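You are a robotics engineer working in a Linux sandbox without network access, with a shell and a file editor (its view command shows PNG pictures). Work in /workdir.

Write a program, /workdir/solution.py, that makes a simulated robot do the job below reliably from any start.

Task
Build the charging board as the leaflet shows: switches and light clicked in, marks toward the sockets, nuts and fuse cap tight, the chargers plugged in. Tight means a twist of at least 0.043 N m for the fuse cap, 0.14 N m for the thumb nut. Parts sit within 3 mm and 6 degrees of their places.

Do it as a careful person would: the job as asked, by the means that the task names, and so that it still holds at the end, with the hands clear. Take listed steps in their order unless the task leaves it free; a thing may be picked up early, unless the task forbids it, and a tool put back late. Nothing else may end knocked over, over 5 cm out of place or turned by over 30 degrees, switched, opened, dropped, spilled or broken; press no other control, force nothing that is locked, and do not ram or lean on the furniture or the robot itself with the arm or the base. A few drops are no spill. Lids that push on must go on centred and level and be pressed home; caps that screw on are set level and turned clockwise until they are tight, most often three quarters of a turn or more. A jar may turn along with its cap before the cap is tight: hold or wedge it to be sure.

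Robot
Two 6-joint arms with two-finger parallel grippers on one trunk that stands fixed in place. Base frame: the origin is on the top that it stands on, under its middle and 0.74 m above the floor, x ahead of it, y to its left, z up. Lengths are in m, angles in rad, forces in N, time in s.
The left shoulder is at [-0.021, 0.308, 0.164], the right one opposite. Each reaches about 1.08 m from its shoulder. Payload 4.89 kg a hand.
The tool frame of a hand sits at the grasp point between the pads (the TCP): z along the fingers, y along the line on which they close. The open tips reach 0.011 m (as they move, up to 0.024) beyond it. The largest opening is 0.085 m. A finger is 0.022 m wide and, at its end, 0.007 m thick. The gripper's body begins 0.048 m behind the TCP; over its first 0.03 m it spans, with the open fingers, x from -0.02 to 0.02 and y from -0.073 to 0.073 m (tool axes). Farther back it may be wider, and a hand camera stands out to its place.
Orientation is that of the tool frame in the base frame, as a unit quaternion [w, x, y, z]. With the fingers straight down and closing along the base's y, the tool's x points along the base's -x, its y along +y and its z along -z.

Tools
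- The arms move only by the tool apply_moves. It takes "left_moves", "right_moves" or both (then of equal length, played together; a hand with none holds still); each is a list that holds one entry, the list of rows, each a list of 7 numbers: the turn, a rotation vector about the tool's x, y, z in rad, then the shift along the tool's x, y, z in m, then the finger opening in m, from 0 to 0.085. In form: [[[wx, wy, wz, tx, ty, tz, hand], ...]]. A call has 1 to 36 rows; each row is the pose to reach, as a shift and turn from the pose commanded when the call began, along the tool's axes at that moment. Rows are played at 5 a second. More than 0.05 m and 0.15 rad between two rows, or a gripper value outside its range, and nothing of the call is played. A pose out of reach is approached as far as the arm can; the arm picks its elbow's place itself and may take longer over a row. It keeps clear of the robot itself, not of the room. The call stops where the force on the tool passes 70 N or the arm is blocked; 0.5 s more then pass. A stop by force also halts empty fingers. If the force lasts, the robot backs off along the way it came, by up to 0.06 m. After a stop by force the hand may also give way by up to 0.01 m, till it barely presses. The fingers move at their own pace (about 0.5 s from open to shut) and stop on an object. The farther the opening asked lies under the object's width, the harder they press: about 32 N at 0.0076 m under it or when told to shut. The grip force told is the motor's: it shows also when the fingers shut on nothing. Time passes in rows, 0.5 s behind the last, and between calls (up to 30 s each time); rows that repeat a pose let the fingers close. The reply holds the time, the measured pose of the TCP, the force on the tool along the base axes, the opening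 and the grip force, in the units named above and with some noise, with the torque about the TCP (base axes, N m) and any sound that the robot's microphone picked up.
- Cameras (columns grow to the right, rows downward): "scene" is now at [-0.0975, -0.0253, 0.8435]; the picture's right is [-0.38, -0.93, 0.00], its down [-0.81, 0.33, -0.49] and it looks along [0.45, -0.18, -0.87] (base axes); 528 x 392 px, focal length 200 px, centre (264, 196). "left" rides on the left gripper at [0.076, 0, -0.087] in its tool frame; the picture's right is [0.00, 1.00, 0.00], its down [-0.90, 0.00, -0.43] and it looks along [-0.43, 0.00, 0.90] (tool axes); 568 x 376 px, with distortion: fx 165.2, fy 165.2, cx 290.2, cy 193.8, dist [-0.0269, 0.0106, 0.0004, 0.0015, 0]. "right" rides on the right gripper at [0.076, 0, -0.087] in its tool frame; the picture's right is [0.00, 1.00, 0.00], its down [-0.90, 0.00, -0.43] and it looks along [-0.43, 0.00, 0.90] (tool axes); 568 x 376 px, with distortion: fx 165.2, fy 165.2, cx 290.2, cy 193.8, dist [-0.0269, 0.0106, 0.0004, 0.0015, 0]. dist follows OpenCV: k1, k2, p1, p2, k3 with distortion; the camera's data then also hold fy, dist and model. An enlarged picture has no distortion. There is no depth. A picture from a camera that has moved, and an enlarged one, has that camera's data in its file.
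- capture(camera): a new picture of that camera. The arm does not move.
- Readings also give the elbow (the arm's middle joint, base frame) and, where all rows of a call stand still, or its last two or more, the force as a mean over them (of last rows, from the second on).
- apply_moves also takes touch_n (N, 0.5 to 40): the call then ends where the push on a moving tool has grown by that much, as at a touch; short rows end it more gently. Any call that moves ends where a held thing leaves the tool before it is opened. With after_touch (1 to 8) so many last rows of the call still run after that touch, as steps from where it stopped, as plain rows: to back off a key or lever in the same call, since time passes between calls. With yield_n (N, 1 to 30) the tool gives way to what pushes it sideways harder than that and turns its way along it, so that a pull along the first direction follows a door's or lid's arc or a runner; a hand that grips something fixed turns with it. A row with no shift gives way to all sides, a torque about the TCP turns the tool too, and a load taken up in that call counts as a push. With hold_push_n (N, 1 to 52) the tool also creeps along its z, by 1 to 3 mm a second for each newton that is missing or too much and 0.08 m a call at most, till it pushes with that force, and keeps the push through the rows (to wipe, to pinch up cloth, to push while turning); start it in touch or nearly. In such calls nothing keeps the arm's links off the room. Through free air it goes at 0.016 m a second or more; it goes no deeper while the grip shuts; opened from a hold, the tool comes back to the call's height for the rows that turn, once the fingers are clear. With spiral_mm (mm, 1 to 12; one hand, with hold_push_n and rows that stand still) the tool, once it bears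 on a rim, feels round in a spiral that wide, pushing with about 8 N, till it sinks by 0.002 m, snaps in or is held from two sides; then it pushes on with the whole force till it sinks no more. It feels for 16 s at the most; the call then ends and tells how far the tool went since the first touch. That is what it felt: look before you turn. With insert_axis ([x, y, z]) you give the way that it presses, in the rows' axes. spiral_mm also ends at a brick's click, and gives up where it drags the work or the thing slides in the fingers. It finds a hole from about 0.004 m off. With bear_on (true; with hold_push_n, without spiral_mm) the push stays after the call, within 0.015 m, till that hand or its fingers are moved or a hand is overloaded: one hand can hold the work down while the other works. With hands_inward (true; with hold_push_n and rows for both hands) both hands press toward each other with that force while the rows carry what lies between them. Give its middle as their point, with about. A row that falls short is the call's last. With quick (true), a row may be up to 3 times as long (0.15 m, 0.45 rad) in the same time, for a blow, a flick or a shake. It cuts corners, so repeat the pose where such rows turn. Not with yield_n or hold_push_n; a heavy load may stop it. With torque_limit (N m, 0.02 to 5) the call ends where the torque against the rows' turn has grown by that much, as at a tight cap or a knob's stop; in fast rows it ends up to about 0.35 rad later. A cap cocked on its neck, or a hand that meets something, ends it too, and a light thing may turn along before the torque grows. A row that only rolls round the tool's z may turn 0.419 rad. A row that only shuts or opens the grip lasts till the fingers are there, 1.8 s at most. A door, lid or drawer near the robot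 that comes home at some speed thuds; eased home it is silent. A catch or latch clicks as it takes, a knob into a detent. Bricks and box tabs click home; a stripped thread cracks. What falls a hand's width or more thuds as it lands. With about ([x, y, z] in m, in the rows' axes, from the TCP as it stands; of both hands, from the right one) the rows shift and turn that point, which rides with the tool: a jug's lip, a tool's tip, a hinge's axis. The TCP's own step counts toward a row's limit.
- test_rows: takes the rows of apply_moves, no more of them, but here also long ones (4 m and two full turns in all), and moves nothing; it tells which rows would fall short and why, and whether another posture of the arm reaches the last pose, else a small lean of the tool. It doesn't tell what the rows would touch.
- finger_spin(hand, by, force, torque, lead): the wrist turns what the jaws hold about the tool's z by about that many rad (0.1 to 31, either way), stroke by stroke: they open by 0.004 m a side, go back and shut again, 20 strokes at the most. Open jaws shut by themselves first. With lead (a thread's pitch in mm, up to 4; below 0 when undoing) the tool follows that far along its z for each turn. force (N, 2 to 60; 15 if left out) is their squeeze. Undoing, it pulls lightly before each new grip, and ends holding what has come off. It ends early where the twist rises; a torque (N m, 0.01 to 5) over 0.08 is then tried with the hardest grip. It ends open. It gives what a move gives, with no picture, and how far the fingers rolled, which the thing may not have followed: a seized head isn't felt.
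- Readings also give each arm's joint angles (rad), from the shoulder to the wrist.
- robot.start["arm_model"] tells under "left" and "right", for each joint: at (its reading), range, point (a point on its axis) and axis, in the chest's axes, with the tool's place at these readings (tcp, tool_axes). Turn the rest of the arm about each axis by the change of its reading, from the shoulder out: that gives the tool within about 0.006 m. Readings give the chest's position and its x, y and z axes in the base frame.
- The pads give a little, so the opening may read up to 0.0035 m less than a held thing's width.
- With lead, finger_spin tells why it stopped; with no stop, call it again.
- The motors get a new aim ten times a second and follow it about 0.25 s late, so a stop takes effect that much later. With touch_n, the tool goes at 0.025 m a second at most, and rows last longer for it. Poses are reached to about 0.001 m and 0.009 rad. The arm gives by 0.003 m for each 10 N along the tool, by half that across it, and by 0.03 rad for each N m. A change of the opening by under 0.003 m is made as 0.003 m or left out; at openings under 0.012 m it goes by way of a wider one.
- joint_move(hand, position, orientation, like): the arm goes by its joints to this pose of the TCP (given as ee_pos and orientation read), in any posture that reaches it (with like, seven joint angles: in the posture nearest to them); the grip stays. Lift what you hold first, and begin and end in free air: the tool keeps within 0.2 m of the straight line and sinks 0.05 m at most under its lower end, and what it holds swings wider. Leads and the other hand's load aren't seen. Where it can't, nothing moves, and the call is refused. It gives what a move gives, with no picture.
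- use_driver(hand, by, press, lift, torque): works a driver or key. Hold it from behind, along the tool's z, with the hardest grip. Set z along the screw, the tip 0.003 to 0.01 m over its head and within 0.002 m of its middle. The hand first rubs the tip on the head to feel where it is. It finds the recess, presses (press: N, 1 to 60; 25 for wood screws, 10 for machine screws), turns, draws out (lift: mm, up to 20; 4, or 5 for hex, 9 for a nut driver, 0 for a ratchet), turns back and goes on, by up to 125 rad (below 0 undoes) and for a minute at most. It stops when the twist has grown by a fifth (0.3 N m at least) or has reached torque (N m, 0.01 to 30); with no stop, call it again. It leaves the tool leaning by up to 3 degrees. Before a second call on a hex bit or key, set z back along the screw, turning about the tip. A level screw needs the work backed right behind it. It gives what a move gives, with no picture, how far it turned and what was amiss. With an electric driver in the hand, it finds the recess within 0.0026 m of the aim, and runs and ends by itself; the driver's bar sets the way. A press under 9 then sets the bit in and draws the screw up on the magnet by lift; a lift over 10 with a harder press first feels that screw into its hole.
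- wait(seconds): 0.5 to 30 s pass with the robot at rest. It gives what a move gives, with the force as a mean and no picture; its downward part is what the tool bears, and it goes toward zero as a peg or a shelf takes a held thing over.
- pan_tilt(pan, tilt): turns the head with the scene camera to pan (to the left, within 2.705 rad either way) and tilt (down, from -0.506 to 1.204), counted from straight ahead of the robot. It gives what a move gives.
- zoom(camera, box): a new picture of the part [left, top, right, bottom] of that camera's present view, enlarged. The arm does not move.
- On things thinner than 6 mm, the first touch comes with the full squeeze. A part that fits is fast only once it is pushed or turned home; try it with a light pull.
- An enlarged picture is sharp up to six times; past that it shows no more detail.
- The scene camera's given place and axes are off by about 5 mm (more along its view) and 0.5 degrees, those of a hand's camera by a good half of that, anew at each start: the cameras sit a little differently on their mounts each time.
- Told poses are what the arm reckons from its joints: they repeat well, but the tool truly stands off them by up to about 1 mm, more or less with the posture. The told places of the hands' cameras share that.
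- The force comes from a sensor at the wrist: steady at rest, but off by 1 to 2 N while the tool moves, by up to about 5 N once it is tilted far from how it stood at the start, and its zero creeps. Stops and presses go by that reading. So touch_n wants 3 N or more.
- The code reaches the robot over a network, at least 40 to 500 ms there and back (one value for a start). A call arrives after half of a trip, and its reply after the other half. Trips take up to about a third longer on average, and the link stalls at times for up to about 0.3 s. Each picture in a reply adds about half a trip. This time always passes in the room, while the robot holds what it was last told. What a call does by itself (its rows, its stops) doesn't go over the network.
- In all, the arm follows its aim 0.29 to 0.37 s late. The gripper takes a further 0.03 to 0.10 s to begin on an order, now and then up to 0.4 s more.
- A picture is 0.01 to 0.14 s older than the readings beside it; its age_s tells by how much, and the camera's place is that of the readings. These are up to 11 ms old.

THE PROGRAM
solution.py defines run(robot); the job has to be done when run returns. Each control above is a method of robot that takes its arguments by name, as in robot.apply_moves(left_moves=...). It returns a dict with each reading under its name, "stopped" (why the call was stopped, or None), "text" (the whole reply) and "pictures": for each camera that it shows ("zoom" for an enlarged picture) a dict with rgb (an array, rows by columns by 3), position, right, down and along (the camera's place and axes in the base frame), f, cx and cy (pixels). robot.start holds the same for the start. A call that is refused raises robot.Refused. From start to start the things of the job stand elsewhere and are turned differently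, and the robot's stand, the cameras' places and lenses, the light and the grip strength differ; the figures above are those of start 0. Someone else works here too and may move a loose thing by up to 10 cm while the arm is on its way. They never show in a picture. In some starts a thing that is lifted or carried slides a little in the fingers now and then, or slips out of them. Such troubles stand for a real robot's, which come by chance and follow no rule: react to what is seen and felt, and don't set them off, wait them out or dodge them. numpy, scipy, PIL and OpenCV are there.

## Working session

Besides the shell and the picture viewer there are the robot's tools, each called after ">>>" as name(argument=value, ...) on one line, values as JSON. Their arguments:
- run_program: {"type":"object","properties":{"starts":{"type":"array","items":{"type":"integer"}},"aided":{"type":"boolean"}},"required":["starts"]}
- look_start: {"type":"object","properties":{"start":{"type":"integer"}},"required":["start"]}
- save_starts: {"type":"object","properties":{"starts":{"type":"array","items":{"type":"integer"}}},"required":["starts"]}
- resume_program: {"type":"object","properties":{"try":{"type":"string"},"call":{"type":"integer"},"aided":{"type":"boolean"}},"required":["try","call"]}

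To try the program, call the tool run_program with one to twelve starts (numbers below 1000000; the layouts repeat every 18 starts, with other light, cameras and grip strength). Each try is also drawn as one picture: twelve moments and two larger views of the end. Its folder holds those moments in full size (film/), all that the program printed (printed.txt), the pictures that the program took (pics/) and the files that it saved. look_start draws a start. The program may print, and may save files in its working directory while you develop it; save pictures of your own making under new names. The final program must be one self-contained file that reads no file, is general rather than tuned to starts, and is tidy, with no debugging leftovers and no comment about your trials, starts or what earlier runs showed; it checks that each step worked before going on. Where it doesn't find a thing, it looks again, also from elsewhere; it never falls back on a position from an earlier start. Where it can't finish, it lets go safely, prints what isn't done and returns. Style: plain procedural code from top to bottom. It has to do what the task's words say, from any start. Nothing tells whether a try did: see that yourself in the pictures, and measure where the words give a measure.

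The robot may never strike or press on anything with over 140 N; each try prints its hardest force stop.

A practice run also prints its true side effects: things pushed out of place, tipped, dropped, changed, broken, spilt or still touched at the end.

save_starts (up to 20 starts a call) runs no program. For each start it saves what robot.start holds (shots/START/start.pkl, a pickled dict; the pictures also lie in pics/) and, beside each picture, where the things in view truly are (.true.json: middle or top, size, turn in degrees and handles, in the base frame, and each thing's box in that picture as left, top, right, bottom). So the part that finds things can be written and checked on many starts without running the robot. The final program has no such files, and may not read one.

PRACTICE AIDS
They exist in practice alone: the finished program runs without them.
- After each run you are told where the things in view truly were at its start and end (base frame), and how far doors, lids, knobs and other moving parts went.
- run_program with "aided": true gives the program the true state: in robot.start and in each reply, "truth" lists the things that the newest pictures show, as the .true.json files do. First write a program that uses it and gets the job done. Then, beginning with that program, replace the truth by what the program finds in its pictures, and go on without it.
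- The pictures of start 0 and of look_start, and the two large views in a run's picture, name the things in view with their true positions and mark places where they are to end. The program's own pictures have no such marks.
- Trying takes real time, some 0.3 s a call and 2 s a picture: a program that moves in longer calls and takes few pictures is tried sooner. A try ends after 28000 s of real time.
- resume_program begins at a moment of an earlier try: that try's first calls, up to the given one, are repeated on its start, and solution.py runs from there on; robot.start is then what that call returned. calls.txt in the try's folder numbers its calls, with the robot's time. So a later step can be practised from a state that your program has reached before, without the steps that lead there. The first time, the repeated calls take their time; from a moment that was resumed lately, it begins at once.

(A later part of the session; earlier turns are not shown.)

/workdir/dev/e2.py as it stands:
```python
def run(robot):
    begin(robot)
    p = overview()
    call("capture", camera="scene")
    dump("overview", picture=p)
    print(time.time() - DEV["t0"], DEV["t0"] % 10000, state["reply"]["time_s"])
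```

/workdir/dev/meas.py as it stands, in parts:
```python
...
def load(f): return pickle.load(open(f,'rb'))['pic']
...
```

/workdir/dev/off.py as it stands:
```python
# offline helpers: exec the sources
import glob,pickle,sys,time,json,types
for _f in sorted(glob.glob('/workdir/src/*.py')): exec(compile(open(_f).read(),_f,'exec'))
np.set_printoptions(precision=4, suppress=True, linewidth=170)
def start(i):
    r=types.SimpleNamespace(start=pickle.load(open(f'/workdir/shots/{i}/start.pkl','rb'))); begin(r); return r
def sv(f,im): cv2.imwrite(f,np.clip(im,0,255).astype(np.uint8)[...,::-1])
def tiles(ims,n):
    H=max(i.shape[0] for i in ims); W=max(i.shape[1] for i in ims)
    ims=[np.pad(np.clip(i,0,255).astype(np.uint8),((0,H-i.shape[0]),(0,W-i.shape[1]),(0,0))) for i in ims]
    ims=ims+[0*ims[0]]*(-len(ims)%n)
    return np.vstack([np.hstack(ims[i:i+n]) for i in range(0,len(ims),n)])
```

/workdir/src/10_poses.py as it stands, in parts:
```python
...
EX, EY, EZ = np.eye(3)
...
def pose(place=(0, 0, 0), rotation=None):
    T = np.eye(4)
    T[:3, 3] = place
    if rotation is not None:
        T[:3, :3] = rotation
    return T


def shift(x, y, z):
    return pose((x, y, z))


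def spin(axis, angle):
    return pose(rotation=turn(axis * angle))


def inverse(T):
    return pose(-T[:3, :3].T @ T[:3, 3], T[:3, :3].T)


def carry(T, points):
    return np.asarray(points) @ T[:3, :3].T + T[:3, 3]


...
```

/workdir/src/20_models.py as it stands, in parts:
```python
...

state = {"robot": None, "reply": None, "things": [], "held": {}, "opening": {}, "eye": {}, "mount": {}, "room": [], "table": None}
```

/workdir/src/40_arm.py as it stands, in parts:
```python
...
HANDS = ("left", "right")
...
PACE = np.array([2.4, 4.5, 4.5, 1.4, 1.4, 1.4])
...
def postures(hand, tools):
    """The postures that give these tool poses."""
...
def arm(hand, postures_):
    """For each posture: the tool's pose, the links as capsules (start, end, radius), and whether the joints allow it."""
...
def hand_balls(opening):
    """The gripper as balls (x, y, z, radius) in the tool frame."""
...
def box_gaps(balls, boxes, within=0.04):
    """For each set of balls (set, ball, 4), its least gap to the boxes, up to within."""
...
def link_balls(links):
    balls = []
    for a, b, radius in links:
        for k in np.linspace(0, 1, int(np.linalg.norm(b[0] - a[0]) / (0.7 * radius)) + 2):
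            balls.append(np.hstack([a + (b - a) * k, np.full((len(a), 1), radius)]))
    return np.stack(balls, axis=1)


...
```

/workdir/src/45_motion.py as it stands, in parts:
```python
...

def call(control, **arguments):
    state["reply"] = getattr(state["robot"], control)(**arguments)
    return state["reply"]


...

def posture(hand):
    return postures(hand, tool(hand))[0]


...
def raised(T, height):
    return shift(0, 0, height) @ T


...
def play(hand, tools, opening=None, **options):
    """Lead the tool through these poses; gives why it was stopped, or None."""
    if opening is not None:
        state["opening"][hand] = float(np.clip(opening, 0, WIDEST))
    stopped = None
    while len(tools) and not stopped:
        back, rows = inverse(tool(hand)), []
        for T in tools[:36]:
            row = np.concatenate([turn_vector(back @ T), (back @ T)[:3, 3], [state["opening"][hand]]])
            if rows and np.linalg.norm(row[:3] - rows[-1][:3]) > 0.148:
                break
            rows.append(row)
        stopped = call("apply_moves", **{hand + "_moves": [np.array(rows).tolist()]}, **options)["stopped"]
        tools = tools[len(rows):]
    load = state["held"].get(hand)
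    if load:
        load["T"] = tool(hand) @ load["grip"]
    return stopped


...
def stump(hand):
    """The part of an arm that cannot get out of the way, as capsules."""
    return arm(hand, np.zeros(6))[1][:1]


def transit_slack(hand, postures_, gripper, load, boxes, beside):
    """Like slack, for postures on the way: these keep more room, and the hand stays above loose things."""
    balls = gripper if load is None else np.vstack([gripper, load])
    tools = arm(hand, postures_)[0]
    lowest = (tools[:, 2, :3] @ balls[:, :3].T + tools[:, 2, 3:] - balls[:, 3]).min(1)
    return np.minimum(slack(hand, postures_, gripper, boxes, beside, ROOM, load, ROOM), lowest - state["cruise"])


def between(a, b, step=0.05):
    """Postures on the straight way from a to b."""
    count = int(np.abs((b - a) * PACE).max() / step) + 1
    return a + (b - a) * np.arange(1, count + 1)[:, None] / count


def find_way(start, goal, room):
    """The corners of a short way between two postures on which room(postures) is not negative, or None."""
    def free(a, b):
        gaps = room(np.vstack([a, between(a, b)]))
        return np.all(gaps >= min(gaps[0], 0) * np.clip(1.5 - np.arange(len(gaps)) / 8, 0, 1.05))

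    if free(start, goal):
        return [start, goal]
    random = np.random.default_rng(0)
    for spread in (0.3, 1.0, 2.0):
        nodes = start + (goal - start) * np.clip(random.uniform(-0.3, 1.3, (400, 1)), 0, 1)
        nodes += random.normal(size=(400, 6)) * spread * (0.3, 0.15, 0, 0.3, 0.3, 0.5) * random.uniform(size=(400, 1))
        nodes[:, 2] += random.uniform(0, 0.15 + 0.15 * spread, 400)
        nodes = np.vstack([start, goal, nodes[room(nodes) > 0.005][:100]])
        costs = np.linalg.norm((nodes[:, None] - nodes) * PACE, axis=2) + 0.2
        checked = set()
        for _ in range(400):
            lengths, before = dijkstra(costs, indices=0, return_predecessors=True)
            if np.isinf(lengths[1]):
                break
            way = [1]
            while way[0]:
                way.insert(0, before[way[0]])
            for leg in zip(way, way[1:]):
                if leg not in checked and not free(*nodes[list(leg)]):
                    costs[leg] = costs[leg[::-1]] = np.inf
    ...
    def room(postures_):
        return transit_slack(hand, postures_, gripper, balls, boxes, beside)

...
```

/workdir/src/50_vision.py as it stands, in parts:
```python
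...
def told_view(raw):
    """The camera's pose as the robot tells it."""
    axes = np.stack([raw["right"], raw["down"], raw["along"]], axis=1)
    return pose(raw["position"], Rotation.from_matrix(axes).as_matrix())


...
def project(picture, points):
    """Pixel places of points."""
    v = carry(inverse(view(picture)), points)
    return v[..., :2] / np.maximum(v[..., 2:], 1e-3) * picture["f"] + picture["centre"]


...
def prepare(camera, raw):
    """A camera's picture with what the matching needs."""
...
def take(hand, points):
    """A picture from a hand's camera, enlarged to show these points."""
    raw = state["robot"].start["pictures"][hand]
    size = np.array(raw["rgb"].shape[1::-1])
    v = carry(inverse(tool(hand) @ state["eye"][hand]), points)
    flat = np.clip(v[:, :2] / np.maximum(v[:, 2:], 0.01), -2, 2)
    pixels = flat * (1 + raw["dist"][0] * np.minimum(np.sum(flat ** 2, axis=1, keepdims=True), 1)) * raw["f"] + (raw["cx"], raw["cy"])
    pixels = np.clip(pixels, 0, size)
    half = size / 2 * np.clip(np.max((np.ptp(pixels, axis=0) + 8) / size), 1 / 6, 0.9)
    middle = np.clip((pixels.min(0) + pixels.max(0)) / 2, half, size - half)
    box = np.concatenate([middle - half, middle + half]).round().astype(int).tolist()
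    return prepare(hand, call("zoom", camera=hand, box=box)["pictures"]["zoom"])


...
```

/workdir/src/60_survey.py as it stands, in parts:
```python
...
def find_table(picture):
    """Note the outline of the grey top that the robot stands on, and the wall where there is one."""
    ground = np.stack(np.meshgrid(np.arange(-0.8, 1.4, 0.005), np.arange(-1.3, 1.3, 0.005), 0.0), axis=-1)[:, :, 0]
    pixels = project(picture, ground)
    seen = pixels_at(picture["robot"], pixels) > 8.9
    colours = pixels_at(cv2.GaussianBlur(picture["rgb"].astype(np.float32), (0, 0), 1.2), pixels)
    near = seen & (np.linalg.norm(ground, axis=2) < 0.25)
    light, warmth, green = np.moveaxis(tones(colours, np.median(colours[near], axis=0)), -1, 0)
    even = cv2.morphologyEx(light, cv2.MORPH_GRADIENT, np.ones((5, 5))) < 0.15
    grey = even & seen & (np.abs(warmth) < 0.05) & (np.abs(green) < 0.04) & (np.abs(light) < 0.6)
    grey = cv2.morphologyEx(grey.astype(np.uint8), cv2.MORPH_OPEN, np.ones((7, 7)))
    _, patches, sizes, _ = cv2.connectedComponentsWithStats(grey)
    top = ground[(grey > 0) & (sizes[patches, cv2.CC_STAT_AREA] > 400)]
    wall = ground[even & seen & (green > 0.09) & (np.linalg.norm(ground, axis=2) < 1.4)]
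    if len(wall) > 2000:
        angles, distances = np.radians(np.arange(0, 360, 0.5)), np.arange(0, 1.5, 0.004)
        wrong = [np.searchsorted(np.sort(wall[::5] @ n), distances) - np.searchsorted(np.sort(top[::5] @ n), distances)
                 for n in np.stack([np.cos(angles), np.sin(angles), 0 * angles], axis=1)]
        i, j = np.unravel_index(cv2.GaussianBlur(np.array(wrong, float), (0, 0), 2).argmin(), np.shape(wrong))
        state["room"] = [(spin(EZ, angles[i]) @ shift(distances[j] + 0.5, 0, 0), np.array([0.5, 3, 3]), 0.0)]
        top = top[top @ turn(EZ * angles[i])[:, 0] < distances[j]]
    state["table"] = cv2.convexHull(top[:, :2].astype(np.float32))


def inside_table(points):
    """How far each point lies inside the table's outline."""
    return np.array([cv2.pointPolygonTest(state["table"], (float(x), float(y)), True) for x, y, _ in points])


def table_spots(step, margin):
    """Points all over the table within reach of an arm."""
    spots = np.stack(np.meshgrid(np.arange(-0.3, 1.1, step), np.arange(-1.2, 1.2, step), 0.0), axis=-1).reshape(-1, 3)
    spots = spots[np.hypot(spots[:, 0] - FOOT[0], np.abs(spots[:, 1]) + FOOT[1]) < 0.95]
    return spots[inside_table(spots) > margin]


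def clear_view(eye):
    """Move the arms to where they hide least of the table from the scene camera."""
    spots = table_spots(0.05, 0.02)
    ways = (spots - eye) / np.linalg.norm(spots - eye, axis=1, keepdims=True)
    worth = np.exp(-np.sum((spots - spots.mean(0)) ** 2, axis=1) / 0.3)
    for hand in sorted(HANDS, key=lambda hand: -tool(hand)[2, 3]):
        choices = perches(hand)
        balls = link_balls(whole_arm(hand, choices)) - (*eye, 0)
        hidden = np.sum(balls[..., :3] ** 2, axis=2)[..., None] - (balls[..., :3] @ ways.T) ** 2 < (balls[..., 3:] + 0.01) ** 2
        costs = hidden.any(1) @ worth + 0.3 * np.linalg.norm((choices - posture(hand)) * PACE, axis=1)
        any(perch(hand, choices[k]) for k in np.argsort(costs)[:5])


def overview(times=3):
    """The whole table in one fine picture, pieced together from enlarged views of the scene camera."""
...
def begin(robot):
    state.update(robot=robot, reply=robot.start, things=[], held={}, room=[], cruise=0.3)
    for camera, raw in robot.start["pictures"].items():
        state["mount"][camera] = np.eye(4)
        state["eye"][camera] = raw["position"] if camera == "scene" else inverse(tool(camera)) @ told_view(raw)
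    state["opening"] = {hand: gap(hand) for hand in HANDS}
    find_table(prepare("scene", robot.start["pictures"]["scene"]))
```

>>> run_program(starts=[8,9], aided=true)

```text
start 8: the program crashed; ended at 26 s after 4 calls; force stops 0; side effects: none; picture: runs/009_start8/film.png
truly, at the start (base frame, m): charging board base middle [0.311, -0.278, 0.026], turned -47.0 degrees; socket module middle [0.115, 0.034, 0.015], turned 56.0 degrees; socket module middle [-0.085, -0.238, 0.015], turned 91.0 degrees; socket module middle [0.108, -0.151, 0.015], turned 3.0 degrees; socket module middle [0.274, 0.102, 0.015], turned 32.0 degrees; board cover middle [0.425, -0.151, 0.011], turned -42.0 degrees; fuse middle [0.434, -0.471, 0.017], turned -13.0 degrees; small switch middle [0.131, -0.069, 0.011], turned -83.0 degrees; small switch middle [0.203, -0.017, 0.011], turned 25.0 degrees; small switch middle [0.007, 0.118, 0.011], turned -14.0 degrees; small switch middle [0.098, -0.267, 0.011], turned -105.0 degrees; main switch middle [0.03, -0.107, 0.017], turned -20.0 degrees; pilot light middle [0.741, -0.36, 0.007], turned 178.0 degrees; thumb nut middle [0.37, -0.561, 0.009], turned 114.0 degrees; thumb nut middle [0.39, -0.634, 0.009], turned 120.0 degrees; fuse cap middle [0.709, -0.433, 0.01], turned 110.0 degrees
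truly, at the end (base frame, m): charging board base middle [0.311, -0.278, 0.026], turned -47.0 degrees; socket module middle [0.115, 0.034, 0.015], turned 56.0 degrees; socket module middle [-0.085, -0.238, 0.015], turned 91.0 degrees; socket module middle [0.108, -0.151, 0.015], turned 3.0 degrees; socket module middle [0.274, 0.102, 0.015], turned 32.0 degrees; board cover middle [0.425, -0.151, 0.011], turned -42.0 degrees; fuse middle [0.434, -0.471, 0.017], turned -13.0 degrees; small switch middle [0.131, -0.069, 0.011], turned -83.0 degrees; small switch middle [0.203, -0.017, 0.011], turned 25.0 degrees; small switch middle [0.007, 0.118, 0.011], turned -14.0 degrees; small switch middle [0.098, -0.267, 0.011], turned -105.0 degrees; main switch middle [0.03, -0.107, 0.017], turned -20.0 degrees; pilot light middle [0.741, -0.36, 0.007], turned 178.0 degrees; thumb nut middle [0.37, -0.561, 0.009], turned 114.0 degrees; fuse cap middle [0.709, -0.433, 0.01], turned 110.0 degrees; phone charger middle [0.677, -0.31, 0.021], turned -151.0 degrees
Traceback (most recent call last):
  File "solution.py", line 946, in run
    p = overview()
  File "solution.py", line 882, in overview
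    raw = call("capture", camera="scene")["pictures"]["scene"]
          ~~~~^^^^^^^^^^^^^^^^^^^^^^^^^^^
  File "solution.py", line 930, in call
    f.write(f"[{DEV['n']}] t={r['time_s']} real={time.time()-DEV['t0']:.0f} {control} {short} {extra} {'STOP '+str(r['stopped']) if r['stopped'] else ''} {words[:400] if control not in ('zoom','capture') else ''}\n")
                              ~^^^^^^^^^^
KeyError: 'time_s'

start 9: the program crashed; ended at 6 s after 4 calls; force stops 0; side effects: none; picture: runs/009_start9/film.png
truly, at the start (base frame, m): charging board base middle [0.376, 0.338, 0.026], turned -134.0 degrees; socket module middle [0.281, 0.476, 0.015], turned -29.0 degrees; socket module middle [0.376, 0.649, 0.015], turned 117.0 degrees; socket module middle [0.688, 0.466, 0.015], turned 115.0 degrees; socket module middle [0.669, 0.579, 0.015], turned -114.0 degrees; board cover middle [0.518, 0.224, 0.011], turned -133.0 degrees; fuse middle [0.238, 0.168, 0.017], turned -153.0 degrees; small switch middle [0.389, 0.528, 0.011], turned 102.0 degrees; small switch middle [0.467, 0.571, 0.011], turned -55.0 degrees; small switch middle [0.781, 0.393, 0.011], turned 105.0 degrees; small switch middle [0.574, 0.448, 0.011], turned -46.0 degrees; main switch middle [0.28, 0.571, 0.017], turned 45.0 degrees; pilot light middle [0.174, 0.195, 0.007], turned -20.0 degrees; thumb nut middle [0.027, 0.109, 0.009], turned 125.0 degrees; thumb nut middle [0.239, 0.396, 0.009], turned -167.0 degrees; fuse cap middle [0.171, 0.3, 0.01], turned -126.0 degrees
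truly, at the end (base frame, m): charging board base middle [0.376, 0.338, 0.026], turned -134.0 degrees; socket module middle [0.281, 0.476, 0.015], turned -29.0 degrees; socket module middle [0.376, 0.649, 0.015], turned 117.0 degrees; socket module middle [0.688, 0.466, 0.015], turned 115.0 degrees; socket module middle [0.669, 0.579, 0.015], turned -114.0 degrees; board cover middle [0.518, 0.224, 0.011], turned -133.0 degrees; small switch middle [0.389, 0.528, 0.011], turned 102.0 degrees; small switch middle [0.467, 0.571, 0.011], turned -55.0 degrees; small switch middle [0.781, 0.393, 0.011], turned 105.0 degrees; small switch middle [0.574, 0.448, 0.011], turned -46.0 degrees; main switch middle [0.28, 0.571, 0.017], turned 45.0 degrees; pilot light middle [0.174, 0.195, 0.007], turned -20.0 degrees; thumb nut middle [0.027, 0.109, 0.009], turned 125.0 degrees; thumb nut middle [0.239, 0.396, 0.009], turned -167.0 degrees; fuse cap middle [0.171, 0.3, 0.01], turned -126.0 degrees; phone charger middle [0.204, -0.104, 0.021], turned -24.0 degrees
Traceback (most recent call last):
  File "solution.py", line 946, in run
    p = overview()
  File "solution.py", line 882, in overview
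    raw = call("capture", camera="scene")["pictures"]["scene"]
          ~~~~^^^^^^^^^^^^^^^^^^^^^^^^^^^
  File "solution.py", line 930, in call
    f.write(f"[{DEV['n']}] t={r['time_s']} real={time.time()-DEV['t0']:.0f} {control} {short} {extra} {'STOP '+str(r['stopped']) if r['stopped'] else ''} {words[:400] if control not in ('zoom','capture') else ''}\n")
                              ~^^^^^^^^^^
KeyError: 'time_s'
```

```bash
cd /workdir; cat runs/009_start8/log.txt runs/009_start9/log.txt | cut -c1-400; python - <<'E'
s=open('/workdir/src/45_motion.py').read()
a=s.index('def call(');b=s.index('def posture(')
s=s[:a]+'''def note_reply(reply):
    """Keep the newest readings, and move what the hands hold along with them."""
    state["reply"] = {**state["reply"], "stopped": None, **reply}
    for hand in HANDS:
        if hand + "_ee_pos" in reply:
            w, x, y, z = reply[hand + "_orientation"]
            note_tool(hand, pose(reply[hand + "_ee_pos"], Rotation.from_quat([x, y, z, w]).as_matrix()))
    return state["reply"]


def note_tool(hand, T):
    state["tool"][hand] = T
    if hand in state["held"]:
        state["held"][hand]["T"] = T @ state["held"][hand]["grip"]


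def call(control, **arguments):
    return note_reply(getattr(state["robot"], control)(**arguments))


def tool(hand):
    return state["tool"][hand]


'''+s[b:]
s=s.replace('''    load = state["held"].get(hand)
    if load:
        load["T"] = tool(hand) @ load["grip"]
    return stopped''','    return stopped')
open('/workdir/src/45_motion.py','w').write(s)
s=open('/workdir/src/60_survey.py').read()
s=s.replace('state.update(robot=robot, reply=robot.start, things=[], held={}, room=[], cruise=0.3)','state.update(robot=robot, reply={}, tool={}, eye={}, mount={}, things=[], held={}, room=[], cruise=0.3)\n    note_reply(robot.start)')
open('/workdir/src/60_survey.py','w').write(s)
s=open('/workdir/src/50_vision.py').read()
s=s.replace('''    return prepare(hand, call("zoom", camera=hand, box=box)["pictures"]["zoom"])''','''    raw = call("zoom", camera=hand, box=box)["pictures"]["zoom"]
    note_tool(hand, told_view(raw) @ inverse(state["eye"][hand]))
    return prepare(hand, raw)''')
open('/workdir/src/50_vision.py','w').write(s)
s=open('/workdir/src/20_models.py').read()
s=s[:s.index('state = {')]+'state = {}\n'
open('/workdir/src/20_models.py','w').write(s)
E
./build.sh dev/debug.py dev/e2.py
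```

```text
[1] t=1.3 real=2 pan_tilt {'pan': -0.3580056289220768, 'tilt': 1.2}   
[2] t=20.3 real=34 apply_moves {'left_moves': 26} p=[-0.2834  0.1764  0.3498] F=[-0.7, -0.5, 0.1] M=[0.07, -0.1, 0.0] o=0.0851 g=0.1  left joints allow a turn about the tool's z of: [3.491, -2.618]
[3] t=25.8 real=42 apply_moves {'right_moves': 23} p=[-0.2137 -0.7402  0.3513] F=[0.1, 0.0, 0.0] M=[-0.01, 0.02, 0.0] o=0.0851 g=0.1  right joints allow a turn about the tool's z of: [3.316, -2.618]
[1] t=1.4 real=2 pan_tilt {'pan': 0.2654126050900258, 'tilt': 1.2}   
[2] t=3.6 real=5 apply_moves {'right_moves': 6} p=[0.4373 0.0006 0.5   ] F=[-0.2, -0.2, -0.5] M=[0.04, -0.02, 0.0] o=0.0853 g=0.1  right joints allow a turn about the tool's z of: [2.443, -3.491]
[3] t=5.6 real=7 apply_moves {'left_moves': 5} p=[0.0154 0.8397 0.35  ] F=[0.4, -0.4, -0.4] M=[0.06, 0.04, 0.01] o=0.0853 g=0.1  left joints allow a turn about the tool's z of: [1.396, -4.538]
963 solution.py
```

>>> run_program(starts=[0,5,7,8,9,11], aided=true)

```text
start 0: the program ran to its end; ended at 15 s after 10 calls; force stops 0; side effects: none; picture: runs/010_start0/film.png
truly, at the start (base frame, m): charging board base middle [0.365, -0.344, 0.026], turned -45.0 degrees; socket module middle [0.052, -0.138, 0.015], turned -174.0 degrees; socket module middle [0.158, -0.352, 0.015], turned -29.0 degrees; socket module middle [0.2, -0.199, 0.015], turned -44.0 degrees; socket module middle [0.401, 0.077, 0.015], turned -58.0 degrees; board cover middle [0.488, -0.205, 0.011], turned -47.0 degrees; fuse middle [0.523, -0.504, 0.017], turned -39.0 degrees; small switch middle [0.262, -0.4, 0.011], turned 94.0 degrees; small switch middle [0.212, -0.02, 0.011], turned 30.0 degrees; small switch middle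 [0.305, -0.024, 0.011], turned 60.0 degrees; small switch middle [0.246, -0.116, 0.011], turned 49.0 degrees; main switch middle [0.102, -0.226, 0.017], turned 100.0 degrees; pilot light middle [0.693, -0.33, 0.007], turned -102.0 degrees; thumb nut middle [0.503, -0.559, 0.009], turned 123.0 degrees; thumb nut middle [0.381, -0.501, 0.009], turned 57.0 degrees; fuse cap middle [0.647, -0.394, 0.01], turned 29.0 degrees
truly, at the end (base frame, m): charging board base middle [0.365, -0.344, 0.026], turned -45.0 degrees; socket module middle [0.052, -0.138, 0.015], turned -174.0 degrees; socket module middle [0.158, -0.352, 0.015], turned -29.0 degrees; socket module middle [0.2, -0.199, 0.015], turned -44.0 degrees; socket module middle [0.401, 0.077, 0.015], turned -58.0 degrees; board cover middle [0.488, -0.205, 0.011], turned -47.0 degrees; fuse middle [0.523, -0.504, 0.017], turned -39.0 degrees; small switch middle [0.262, -0.4, 0.011], turned 94.0 degrees; small switch middle [0.212, -0.02, 0.011], turned 30.0 degrees; small switch middle [0.305, -0.024, 0.011], turned 60.0 degrees; small switch middle [0.246, -0.116, 0.011], turned 49.0 degrees; main switch middle [0.102, -0.226, 0.017], turned 100.0 degrees; pilot light middle [0.693, -0.33, 0.007], turned -102.0 degrees; thumb nut middle [0.503, -0.559, 0.009], turned 123.0 degrees; thumb nut middle [0.381, -0.501, 0.009], turned 57.0 degrees; fuse cap middle [0.647, -0.394, 0.01], turned 29.0 degrees
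20.982457876205444 115.57176470756531 10.2

start 5: the program ran to its end; ended at 12 s after 11 calls; force stops 0; side effects: none; picture: runs/010_start5/film.png
truly, at the start (base frame, m): charging board base middle [0.365, -0.344, 0.026], turned -45.0 degrees; socket module middle [0.349, 0.006, 0.015], turned -136.0 degrees; socket module middle [0.122, -0.135, 0.015], turned 121.0 degrees; socket module middle [0.092, -0.255, 0.015], turned 175.0 degrees; socket module middle [0.204, -0.427, 0.015], turned -24.0 degrees; board cover middle [0.5, -0.19, 0.011], turned -44.0 degrees; fuse middle [0.528, -0.494, 0.017], turned -39.0 degrees; small switch middle [0.304, -0.054, 0.011], turned 57.0 degrees; small switch middle [0.167, -0.184, 0.011], turned 160.0 degrees; small switch middle [0.197, 0.084, 0.011], turned -13.0 degrees; small switch middle [0.108, -0.033, 0.011], turned 44.0 degrees; main switch middle [0.254, -0.139, 0.017], turned 64.0 degrees; pilot light middle [0.619, -0.366, 0.007], turned -169.0 degrees; thumb nut middle [0.71, -0.387, 0.009], turned 175.0 degrees; thumb nut middle [0.307, -0.449, 0.009], turned -153.0 degrees; fuse cap middle [0.595, -0.476, 0.01], turned 164.0 degrees
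truly, at the end (base frame, m): charging board base middle [0.365, -0.344, 0.026], turned -45.0 degrees; socket module middle [0.349, 0.006, 0.015], turned -136.0 degrees; socket module middle [0.122, -0.135, 0.015], turned 121.0 degrees; socket module middle [0.092, -0.255, 0.015], turned 175.0 degrees; socket module middle [0.204, -0.427, 0.015], turned -24.0 degrees; board cover middle [0.5, -0.19, 0.011], turned -44.0 degrees; fuse middle [0.528, -0.494, 0.017], turned -39.0 degrees; small switch middle [0.304, -0.054, 0.011], turned 57.0 degrees; small switch middle [0.167, -0.184, 0.011], turned 160.0 degrees; small switch middle [0.197, 0.084, 0.011], turned -13.0 degrees; small switch middle [0.108, -0.033, 0.011], turned 44.0 degrees; main switch middle [0.254, -0.139, 0.017], turned 64.0 degrees; pilot light middle [0.619, -0.366, 0.007], turned -169.0 degrees; thumb nut middle [0.71, -0.387, 0.009], turned 175.0 degrees; thumb nut middle [0.307, -0.449, 0.009], turned -153.0 degrees; fuse cap middle [0.595, -0.476, 0.01], turned 164.0 degrees
19.715352773666382 81.57903456687927 10.4

start 7: the program ran to its end; ended at 11 s after 10 calls; force stops 0; side effects: none; picture: runs/010_start7/film.png
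truly, at the start (base frame, m): charging board base middle [0.322, -0.507, 0.026], turned 62.0 degrees; socket module middle [0.222, -0.369, 0.015], turned -113.0 degrees; socket module middle [0.073, -0.083, 0.015], turned -91.0 degrees; socket module middle [0.153, -0.251, 0.015], turned -26.0 degrees; socket module middle [0.245, -0.018, 0.015], turned 50.0 degrees; board cover middle [0.486, -0.175, 0.011], turned -45.0 degrees; fuse middle [0.604, -0.458, 0.017], turned -38.0 degrees; small switch middle [0.437, -0.278, 0.011], turned -30.0 degrees; small switch middle [0.182, -0.077, 0.011], turned -76.0 degrees; small switch middle [0.341, -0.206, 0.011], turned -178.0 degrees; small switch middle [0.232, 0.057, 0.011], turned 169.0 degrees; main switch middle [0.26, -0.259, 0.017], turned -6.0 degrees; pilot light middle [0.518, -0.559, 0.007], turned -87.0 degrees; thumb nut middle [0.477, -0.628, 0.009], turned -131.0 degrees; thumb nut middle [0.794, -0.462, 0.009], turned 38.0 degrees; fuse cap middle [0.735, -0.285, 0.01], turned -159.0 degrees
truly, at the end (base frame, m): charging board base middle [0.322, -0.507, 0.026], turned 62.0 degrees; socket module middle [0.222, -0.369, 0.015], turned -113.0 degrees; socket module middle [0.073, -0.083, 0.015], turned -91.0 degrees; socket module middle [0.153, -0.251, 0.015], turned -26.0 degrees; socket module middle [0.245, -0.018, 0.015], turned 50.0 degrees; board cover middle [0.486, -0.175, 0.011], turned -45.0 degrees; fuse middle [0.604, -0.458, 0.017], turned -38.0 degrees; small switch middle [0.437, -0.278, 0.011], turned -30.0 degrees; small switch middle [0.182, -0.077, 0.011], turned -76.0 degrees; small switch middle [0.341, -0.206, 0.011], turned -178.0 degrees; small switch middle [0.232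, 0.057, 0.011], turned 169.0 degrees; main switch middle [0.26, -0.259, 0.017], turned -6.0 degrees; pilot light middle [0.518, -0.559, 0.007], turned -87.0 degrees; thumb nut middle [0.477, -0.628, 0.009], turned -131.0 degrees; thumb nut middle [0.794, -0.462, 0.009], turned 38.0 degrees; phone charger middle [0.704, -0.614, 0.021], turned 71.0 degrees
17.78709053993225 83.05053234100342 9.3

start 8: the program ran to its end; ended at 28 s after 11 calls; force stops 0; side effects: none; picture: runs/010_start8/film.png
truly, at the start (base frame, m): charging board base middle [0.311, -0.278, 0.026], turned -47.0 degrees; socket module middle [0.115, 0.034, 0.015], turned 56.0 degrees; socket module middle [-0.085, -0.238, 0.015], turned 91.0 degrees; socket module middle [0.108, -0.151, 0.015], turned 3.0 degrees; socket module middle [0.274, 0.102, 0.015], turned 32.0 degrees; board cover middle [0.425, -0.151, 0.011], turned -42.0 degrees; fuse middle [0.434, -0.471, 0.017], turned -13.0 degrees; small switch middle [0.131, -0.069, 0.011], turned -83.0 degrees; small switch middle [0.203, -0.017, 0.011], turned 25.0 degrees; small switch middle [0.007, 0.118, 0.011], turned -14.0 degrees; small switch middle [0.098, -0.267, 0.011], turned -105.0 degrees; main switch middle [0.03, -0.107, 0.017], turned -20.0 degrees; pilot light middle [0.741, -0.36, 0.007], turned 178.0 degrees; thumb nut middle [0.37, -0.561, 0.009], turned 114.0 degrees; thumb nut middle [0.39, -0.634, 0.009], turned 120.0 degrees; fuse cap middle [0.709, -0.433, 0.01], turned 110.0 degrees
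truly, at the end (base frame, m): charging board base middle [0.311, -0.278, 0.026], turned -47.0 degrees; socket module middle [0.115, 0.034, 0.015], turned 56.0 degrees; socket module middle [-0.085, -0.238, 0.015], turned 91.0 degrees; socket module middle [0.108, -0.151, 0.015], turned 3.0 degrees; socket module middle [0.274, 0.102, 0.015], turned 32.0 degrees; board cover middle [0.425, -0.151, 0.011], turned -42.0 degrees; fuse middle [0.434, -0.471, 0.017], turned -13.0 degrees; small switch middle [0.131, -0.069, 0.011], turned -83.0 degrees; small switch middle [0.203, -0.017, 0.011], turned 25.0 degrees; small switch middle [0.007, 0.118, 0.011], turned -14.0 degrees; small switch middle [0.098, -0.267, 0.011], turned -105.0 degrees; main switch middle [0.03, -0.107, 0.017], turned -20.0 degrees; pilot light middle [0.741, -0.36, 0.007], turned 178.0 degrees; thumb nut middle [0.37, -0.561, 0.009], turned 114.0 degrees; fuse cap middle [0.709, -0.433, 0.01], turned 110.0 degrees; phone charger middle [0.677, -0.31, 0.021], turned -151.0 degrees
48.64281892776489 110.03479480743408 25.9

start 9: the program ran to its end; ended at 10 s after 11 calls; force stops 0; side effects: none; picture: runs/010_start9/film.png
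truly, at the start (base frame, m): charging board base middle [0.376, 0.338, 0.026], turned -134.0 degrees; socket module middle [0.281, 0.476, 0.015], turned -29.0 degrees; socket module middle [0.376, 0.649, 0.015], turned 117.0 degrees; socket module middle [0.688, 0.466, 0.015], turned 115.0 degrees; socket module middle [0.669, 0.579, 0.015], turned -114.0 degrees; board cover middle [0.518, 0.224, 0.011], turned -133.0 degrees; fuse middle [0.238, 0.168, 0.017], turned -153.0 degrees; small switch middle [0.389, 0.528, 0.011], turned 102.0 degrees; small switch middle [0.467, 0.571, 0.011], turned -55.0 degrees; small switch middle [0.781, 0.393, 0.011], turned 105.0 degrees; small switch middle [0.574, 0.448, 0.011], turned -46.0 degrees; main switch middle [0.28, 0.571, 0.017], turned 45.0 degrees; pilot light middle [0.174, 0.195, 0.007], turned -20.0 degrees; thumb nut middle [0.027, 0.109, 0.009], turned 125.0 degrees; thumb nut middle [0.239, 0.396, 0.009], turned -167.0 degrees; fuse cap middle [0.171, 0.3, 0.01], turned -126.0 degrees
truly, at the end (base frame, m): charging board base middle [0.376, 0.338, 0.026], turned -134.0 degrees; socket module middle [0.281, 0.476, 0.015], turned -29.0 degrees; socket module middle [0.376, 0.649, 0.015], turned 117.0 degrees; socket module middle [0.688, 0.466, 0.015], turned 115.0 degrees; socket module middle [0.669, 0.579, 0.015], turned -114.0 degrees; board cover middle [0.518, 0.224, 0.011], turned -133.0 degrees; small switch middle [0.389, 0.528, 0.011], turned 102.0 degrees; small switch middle [0.467, 0.571, 0.011], turned -55.0 degrees; small switch middle [0.781, 0.393, 0.011], turned 105.0 degrees; small switch middle [0.574, 0.448, 0.011], turned -46.0 degrees; main switch middle [0.28, 0.571, 0.017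], turned 45.0 degrees; pilot light middle [0.174, 0.195, 0.007], turned -20.0 degrees; thumb nut middle [0.027, 0.109, 0.009], turned 125.0 degrees; thumb nut middle [0.239, 0.396, 0.009], turned -167.0 degrees; fuse cap middle [0.171, 0.3, 0.01], turned -126.0 degrees; phone charger middle [0.204, -0.104, 0.021], turned -24.0 degrees
15.121989011764526 81.17020535469055 5.6

start 11: the program ran to its end; ended at 42 s after 11 calls; force stops 0; side effects: none; picture: runs/010_start11/film.png
truly, at the start (base frame, m): charging board base middle [0.294, -0.273, 0.026], turned -45.0 degrees; socket module middle [0.163, -0.36, 0.015], turned -40.0 degrees; socket module middle [0.078, -0.279, 0.015], turned -48.0 degrees; socket module middle [0.169, -0.047, 0.015], turned 150.0 degrees; socket module middle [0.044, -0.167, 0.015], turned 30.0 degrees; board cover middle [0.454, -0.195, 0.011], turned -40.0 degrees; fuse middle [0.469, -0.439, 0.017], turned -56.0 degrees; small switch middle [-0.059, -0.204, 0.011], turned -136.0 degrees; small switch middle [0.277, 0.093, 0.011], turned -154.0 degrees; small switch middle [0.072, -0.063, 0.011], turned 56.0 degrees; small switch middle [-0.035, 0.12, 0.011], turned -156.0 degrees; main switch middle [0.265, 0.016, 0.017], turned -37.0 degrees; pilot light middle [0.314, -0.437, 0.007], turned -69.0 degrees; thumb nut middle [0.279, -0.485, 0.009], turned -70.0 degrees; thumb nut middle [0.363, -0.492, 0.009], turned 121.0 degrees; fuse cap middle [0.413, -0.477, 0.01], turned -133.0 degrees
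truly, at the end (base frame, m): charging board base middle [0.294, -0.273, 0.026], turned -45.0 degrees; socket module middle [0.163, -0.36, 0.015], turned -40.0 degrees; socket module middle [0.078, -0.279, 0.015], turned -48.0 degrees; socket module middle [0.169, -0.047, 0.015], turned 150.0 degrees; socket module middle [0.044, -0.167, 0.015], turned 30.0 degrees; board cover middle [0.454, -0.195, 0.011], turned -40.0 degrees; fuse middle [0.469, -0.439, 0.017], turned -56.0 degrees; small switch middle [-0.059, -0.204, 0.011], turned -136.0 degrees; small switch middle [0.277, 0.093, 0.011], turned -154.0 degrees; small switch middle [0.072, -0.063, 0.011], turned 56.0 degrees; small switch middle [-0.035, 0.12, 0.011], turned -156.0 degrees; main switch middle [0.265, 0.016, 0.017], turned -37.0 degrees; pilot light middle [0.314, -0.437, 0.007], turned -69.0 degrees; thumb nut middle [0.279, -0.485, 0.009], turned -70.0 degrees; thumb nut middle [0.363, -0.492, 0.009], turned 121.0 degrees; fuse cap middle [0.413, -0.477, 0.01], turned -133.0 degrees
87.5258252620697 89.02470135688782 40.1
```

```bash
cd /workdir; cat runs/010_start8/log.txt | cut -c1-300; tail -n 3 runs/010_*/printed.txt
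```

```text
[1] t=1.3 real=1 pan_tilt {'pan': -0.3580056289220768, 'tilt': 1.2}   
[2] t=20.4 real=35 apply_moves {'left_moves': 26} p=[-0.2832  0.176   0.3501] F=[-0.2, -0.7, 0.1] M=[0.11, -0.02, 0.0] o=0.0851 g=0.1  left joints allow a turn about the tool's z of: [3.491, -2.618]
[3] t=25.9 real=41 apply_moves {'right_moves': 23} p=[-0.2133 -0.7404  0.3506] F=[0.2, -0.5, 0.1] M=[0.06, 0.04, 0.0] o=0.0851 g=0.0  right joints allow a turn about the tool's z of: [3.316, -2.618]
[4] t=25.9 real=43 capture {'camera': 'scene'}   
[5] t=25.9 real=44 zoom {'camera': 'scene', 'box': [144, 42, 320, 172]}   
[6] t=25.9 real=45 zoom {'camera': 'scene', 'box': [318, 42, 494, 172]}   
[7] t=25.9 real=46 zoom {'camera': 'scene', 'box': [95, 170, 271, 300]}   
[8] t=25.9 real=46 zoom {'camera': 'scene', 'box': [269, 170, 445, 300]}   
[9] t=25.9 real=47 zoom {'camera': 'scene', 'box': [119, 262, 295, 392]}   
[10] t=25.9 real=48 zoom {'camera': 'scene', 'box': [293, 262, 469, 392]}   
[11] t=25.9 real=49 capture {'camera': 'scene'}   
==> runs/010_start0/printed.txt <==
20.982457876205444 115.57176470756531 10.2

==> runs/010_start11/printed.txt <==
87.5258252620697 89.02470135688782 40.1

==> runs/010_start5/printed.txt <==
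19.715352773666382 81.57903456687927 10.4

==> runs/010_start7/printed.txt <==
17.78709053993225 83.05053234100342 9.3

==> runs/010_start8/printed.txt <==
48.64281892776489 110.03479480743408 25.9

==> runs/010_start9/printed.txt <==
15.121989011764526 81.17020535469055 5.6
```

```bash
cd /workdir; cat >> dev/off.py <<'E'
def restore(f):
    d=pickle.load(open(f,'rb')); state.clear(); state.update(d['state'])
    for k,v in d.items():
        if isinstance(v,dict) and 'rgb' in v:
            v['rgb']=cv2.imdecode(v['rgb'],-1); v['robot']=cv2.imdecode(v['robot'],-1).astype(np.float32)/5000
            v['root']=cv2.GaussianBlur(np.sqrt(v['rgb'].astype(np.float32)),(0,0),0.9); v.pop('tones',None)
    return d
E
cat > tmp/t2.py <<'E'
exec(open('/workdir/dev/off.py').read())
ims=[]
for f in sorted(glob.glob('/workdir/runs/010_*/overview.pkl')):
    d=restore(f); p=d['picture']; im=p['rgb'].copy()
    im[p['robot']<8]=im[p['robot']<8]//2+(100,0,100)
    P=np.c_[state['table'][:,0],np.zeros(len(state['table']))]
    cv2.polylines(im,[project(p,P).astype(np.int32)],True,(255,255,0),2)
    F=state['room'][0][0]; n=F[:3,0]; print(f,np.degrees(np.arctan2(n[1],n[0])),n@F[:3,3]-0.5)
    ims.append(cv2.resize(im,None,fx=0.42,fy=0.42,interpolation=cv2.INTER_AREA))
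sv('/workdir/tmp/a.png',tiles(ims,3))
for i in (8,11):
    start(i); h='left'; q=posture(h); print(q)
    for k,(a,b,r) in enumerate(arm(h,q)[1]): print(k,a,b,r,box_gaps(link_balls([(a,b,r)]),state['room']))
    g=hand_balls(.085)
    print(transit_slack(h,postures(h,[raised(tool(h),z) for z in np.arange(0,.25,.02)]),g,None,[],stump('right')))
E
python tmp/t2.py
```

```text
/workdir/runs/010_start0/overview.pkl 45.5 0.556
/workdir/runs/010_start11/overview.pkl 46.0 0.5559999999999998
/workdir/runs/010_start5/overview.pkl 45.5 0.56
/workdir/runs/010_start7/overview.pkl 45.0 0.556
/workdir/runs/010_start8/overview.pkl 45.0 0.56
/workdir/runs/010_start9/overview.pkl -45.49999999999998 0.56
[ 0.4313  0.6114  0.3527 -0.      1.5708  0.4313]
0 [[0.06 0.42 0.  ]] [[0.06  0.42  0.184]] 0.064 [0.04]
1 [[0.0433 0.3837 0.164 ]] [[-0.006   0.2765  0.164 ]] 0.062 [0.04]
2 [[0.0023 0.2946 0.164 ]] [[0.1114 0.2444 0.5717]] 0.052 [0.04]
3 [[0.1607 0.3516 0.5717]] [[0.1064 0.2335 0.5717]] 0.062 [0.04]
4 [[0.1662 0.3634 0.5717]] [[0.5216 0.1999 0.5948]] 0.042 [0.0078]
5 [[0.53   0.218  0.5948]] [[0.4715 0.0909 0.5948]] 0.042 [-0.0109]
6 [[0.4595 0.0887 0.5948]] [[0.5685 0.0385 0.5948]] 0.042 [0.04]
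7 [[0.5594 0.0427 0.6148]] [[0.5594 0.0427 0.4948]] 0.042 [0.04]
[-0.0309 -0.0309 -0.0309 -0.0309 -0.0309 -0.0309 -0.0309 -0.0309 -0.0309 -0.0309 -1.     -1.     -1.    ]
[ 0.5184  0.6525  0.3396 -0.0017  1.5718  0.5184]
0 [[0.06 0.42 0.  ]] [[0.06  0.42  0.184]] 0.064 [0.04]
1 [[0.0402 0.3853 0.164 ]] [[-0.0183  0.2828  0.164 ]] 0.062 [0.04]
2 [[-0.0084  0.3001  0.164 ]] [[0.1313 0.2204 0.5574]] 0.052 [0.04]
3 [[0.1898 0.3229 0.5574]] [[0.1254 0.21   0.5574]] 0.062 [0.04]
4 [[0.1962 0.3342 0.5574]] [[0.5361 0.1404 0.5815]] 0.042 [0.0326]
5 [[0.546  0.1577 0.5815]] [[0.4766 0.0361 0.5815]] 0.042 [0.0133]
6 [[0.4645 0.035  0.5815]] [[ 0.5687 -0.0245  0.5817]] 0.042 [0.04]
7 [[ 0.56   -0.0195  0.6017]] [[ 0.5602 -0.0195  0.4817]] 0.042 [0.04]
[-0.0067 -0.0067 -0.0067 -0.0067 -0.0067 -0.0067 -0.0067 -0.0067 -0.0067 -1.     -1.     -1.     -1.    ]
```

View /workdir/tmp/a.png

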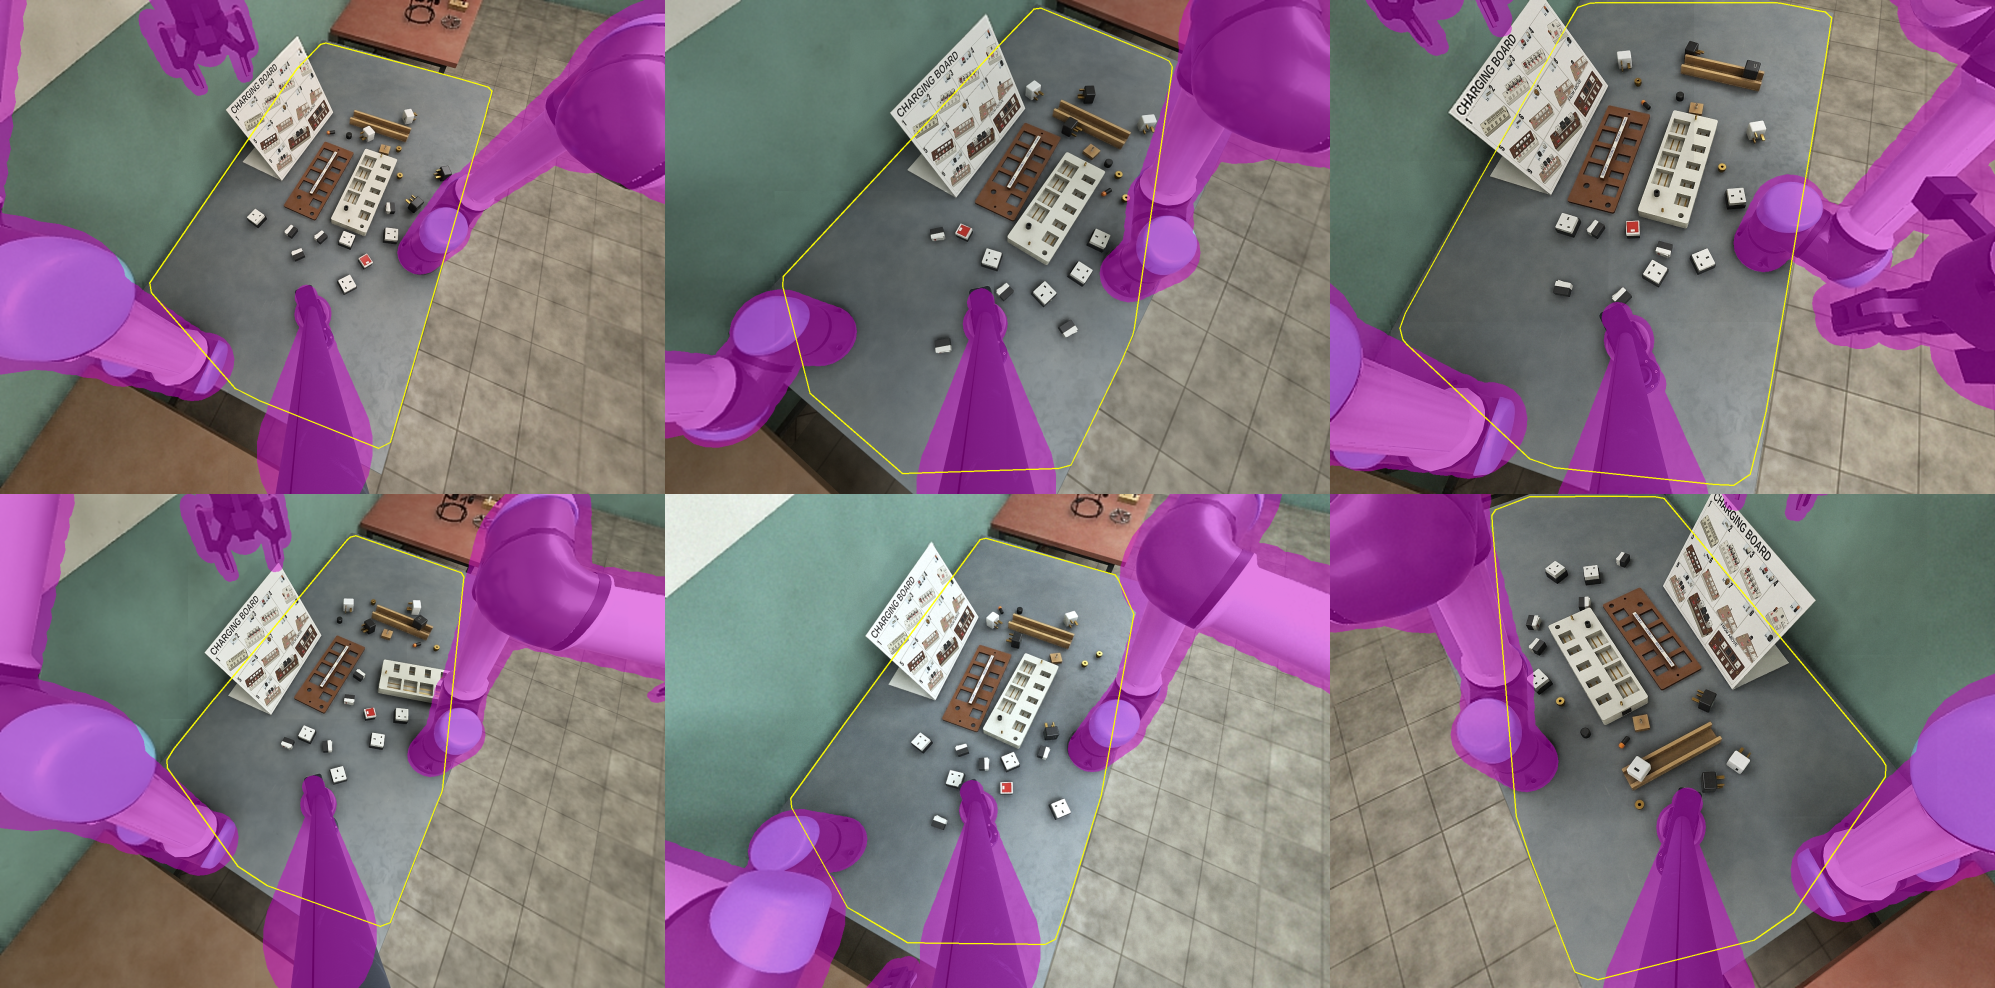

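```bash
cd /workdir; python - <<'E'
s=open('/workdir/src/60_survey.py').read()
s=s.replace('''    state["table"] = cv2.convexHull(top[:, :2].astype(np.float32))
''','''    middle, size, angle = cv2.minAreaRect(top[:, :2].astype(np.float32))
    state["table"] = (shift(*middle, 0) @ spin(EZ, np.radians(angle)), np.array(size) / 2)
''')
a=s.index('    return np.array([cv2.pointPoly');b=s.index('def table_spots')
s=s[:a]+'''    frame, half = state["table"]
    return np.min(half - np.abs(carry(inverse(frame), points)[..., :2]), axis=-1)


'''+s[b:]
s=s.replace('''        costs = hidden.any(1) @ worth + 0.3 * np.linalg.norm((choices - posture(hand)) * PACE, axis=1)''','''        costs = hidden.any(1) @ worth + 0.15 * np.sum(((choices - posture(hand)) * PACE) ** 2, axis=1)''')
s=s.replace('for hand in sorted(HANDS, key=lambda hand: -tool(hand)[2, 3]):','for hand in HANDS:')
s=s.replace('spots = table_spots(0.05, 0.02)','spots = table_spots(0.04, 0.02)')
open('/workdir/src/60_survey.py','w').write(s)
s=open('/workdir/src/45_motion.py').read()
a=s.index('    def free(a, b):');b=s.index('    if free(start, goal)')
s=s[:a]+'''    def free(a, b):
        way = between(a, b)
        needed = cramped * np.clip(1.5 - np.abs((way - start) * PACE).max(1) / 0.4, 0, 1.05)
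        return all(np.all(room(way[::-stride]) >= needed[::-stride]) for stride in (6, 1))

    cramped = min(room(start)[0], 0)
'''+s[b:]
s=s.replace('for _ in range(400):\n            lengths','for _ in range(250):\n            lengths')
open('/workdir/src/45_motion.py','w').write(s)
E
python - <<'E'
exec(open('/workdir/dev/off.py').read())
a=restore('/workdir/runs/010_start0/overview.pkl')['picture']['rgb'][200:800,500:1120]
b=restore('/workdir/runs/010_start9/overview.pkl')['picture']['rgb'][100:800,400:1100]
sv('/workdir/tmp/a.png',tiles([cv2.resize(a,None,fx=1.5,fy=1.5),cv2.resize(b,None,fx=1.3,fy=1.3)],2))
E
```

```text
(no output)
```

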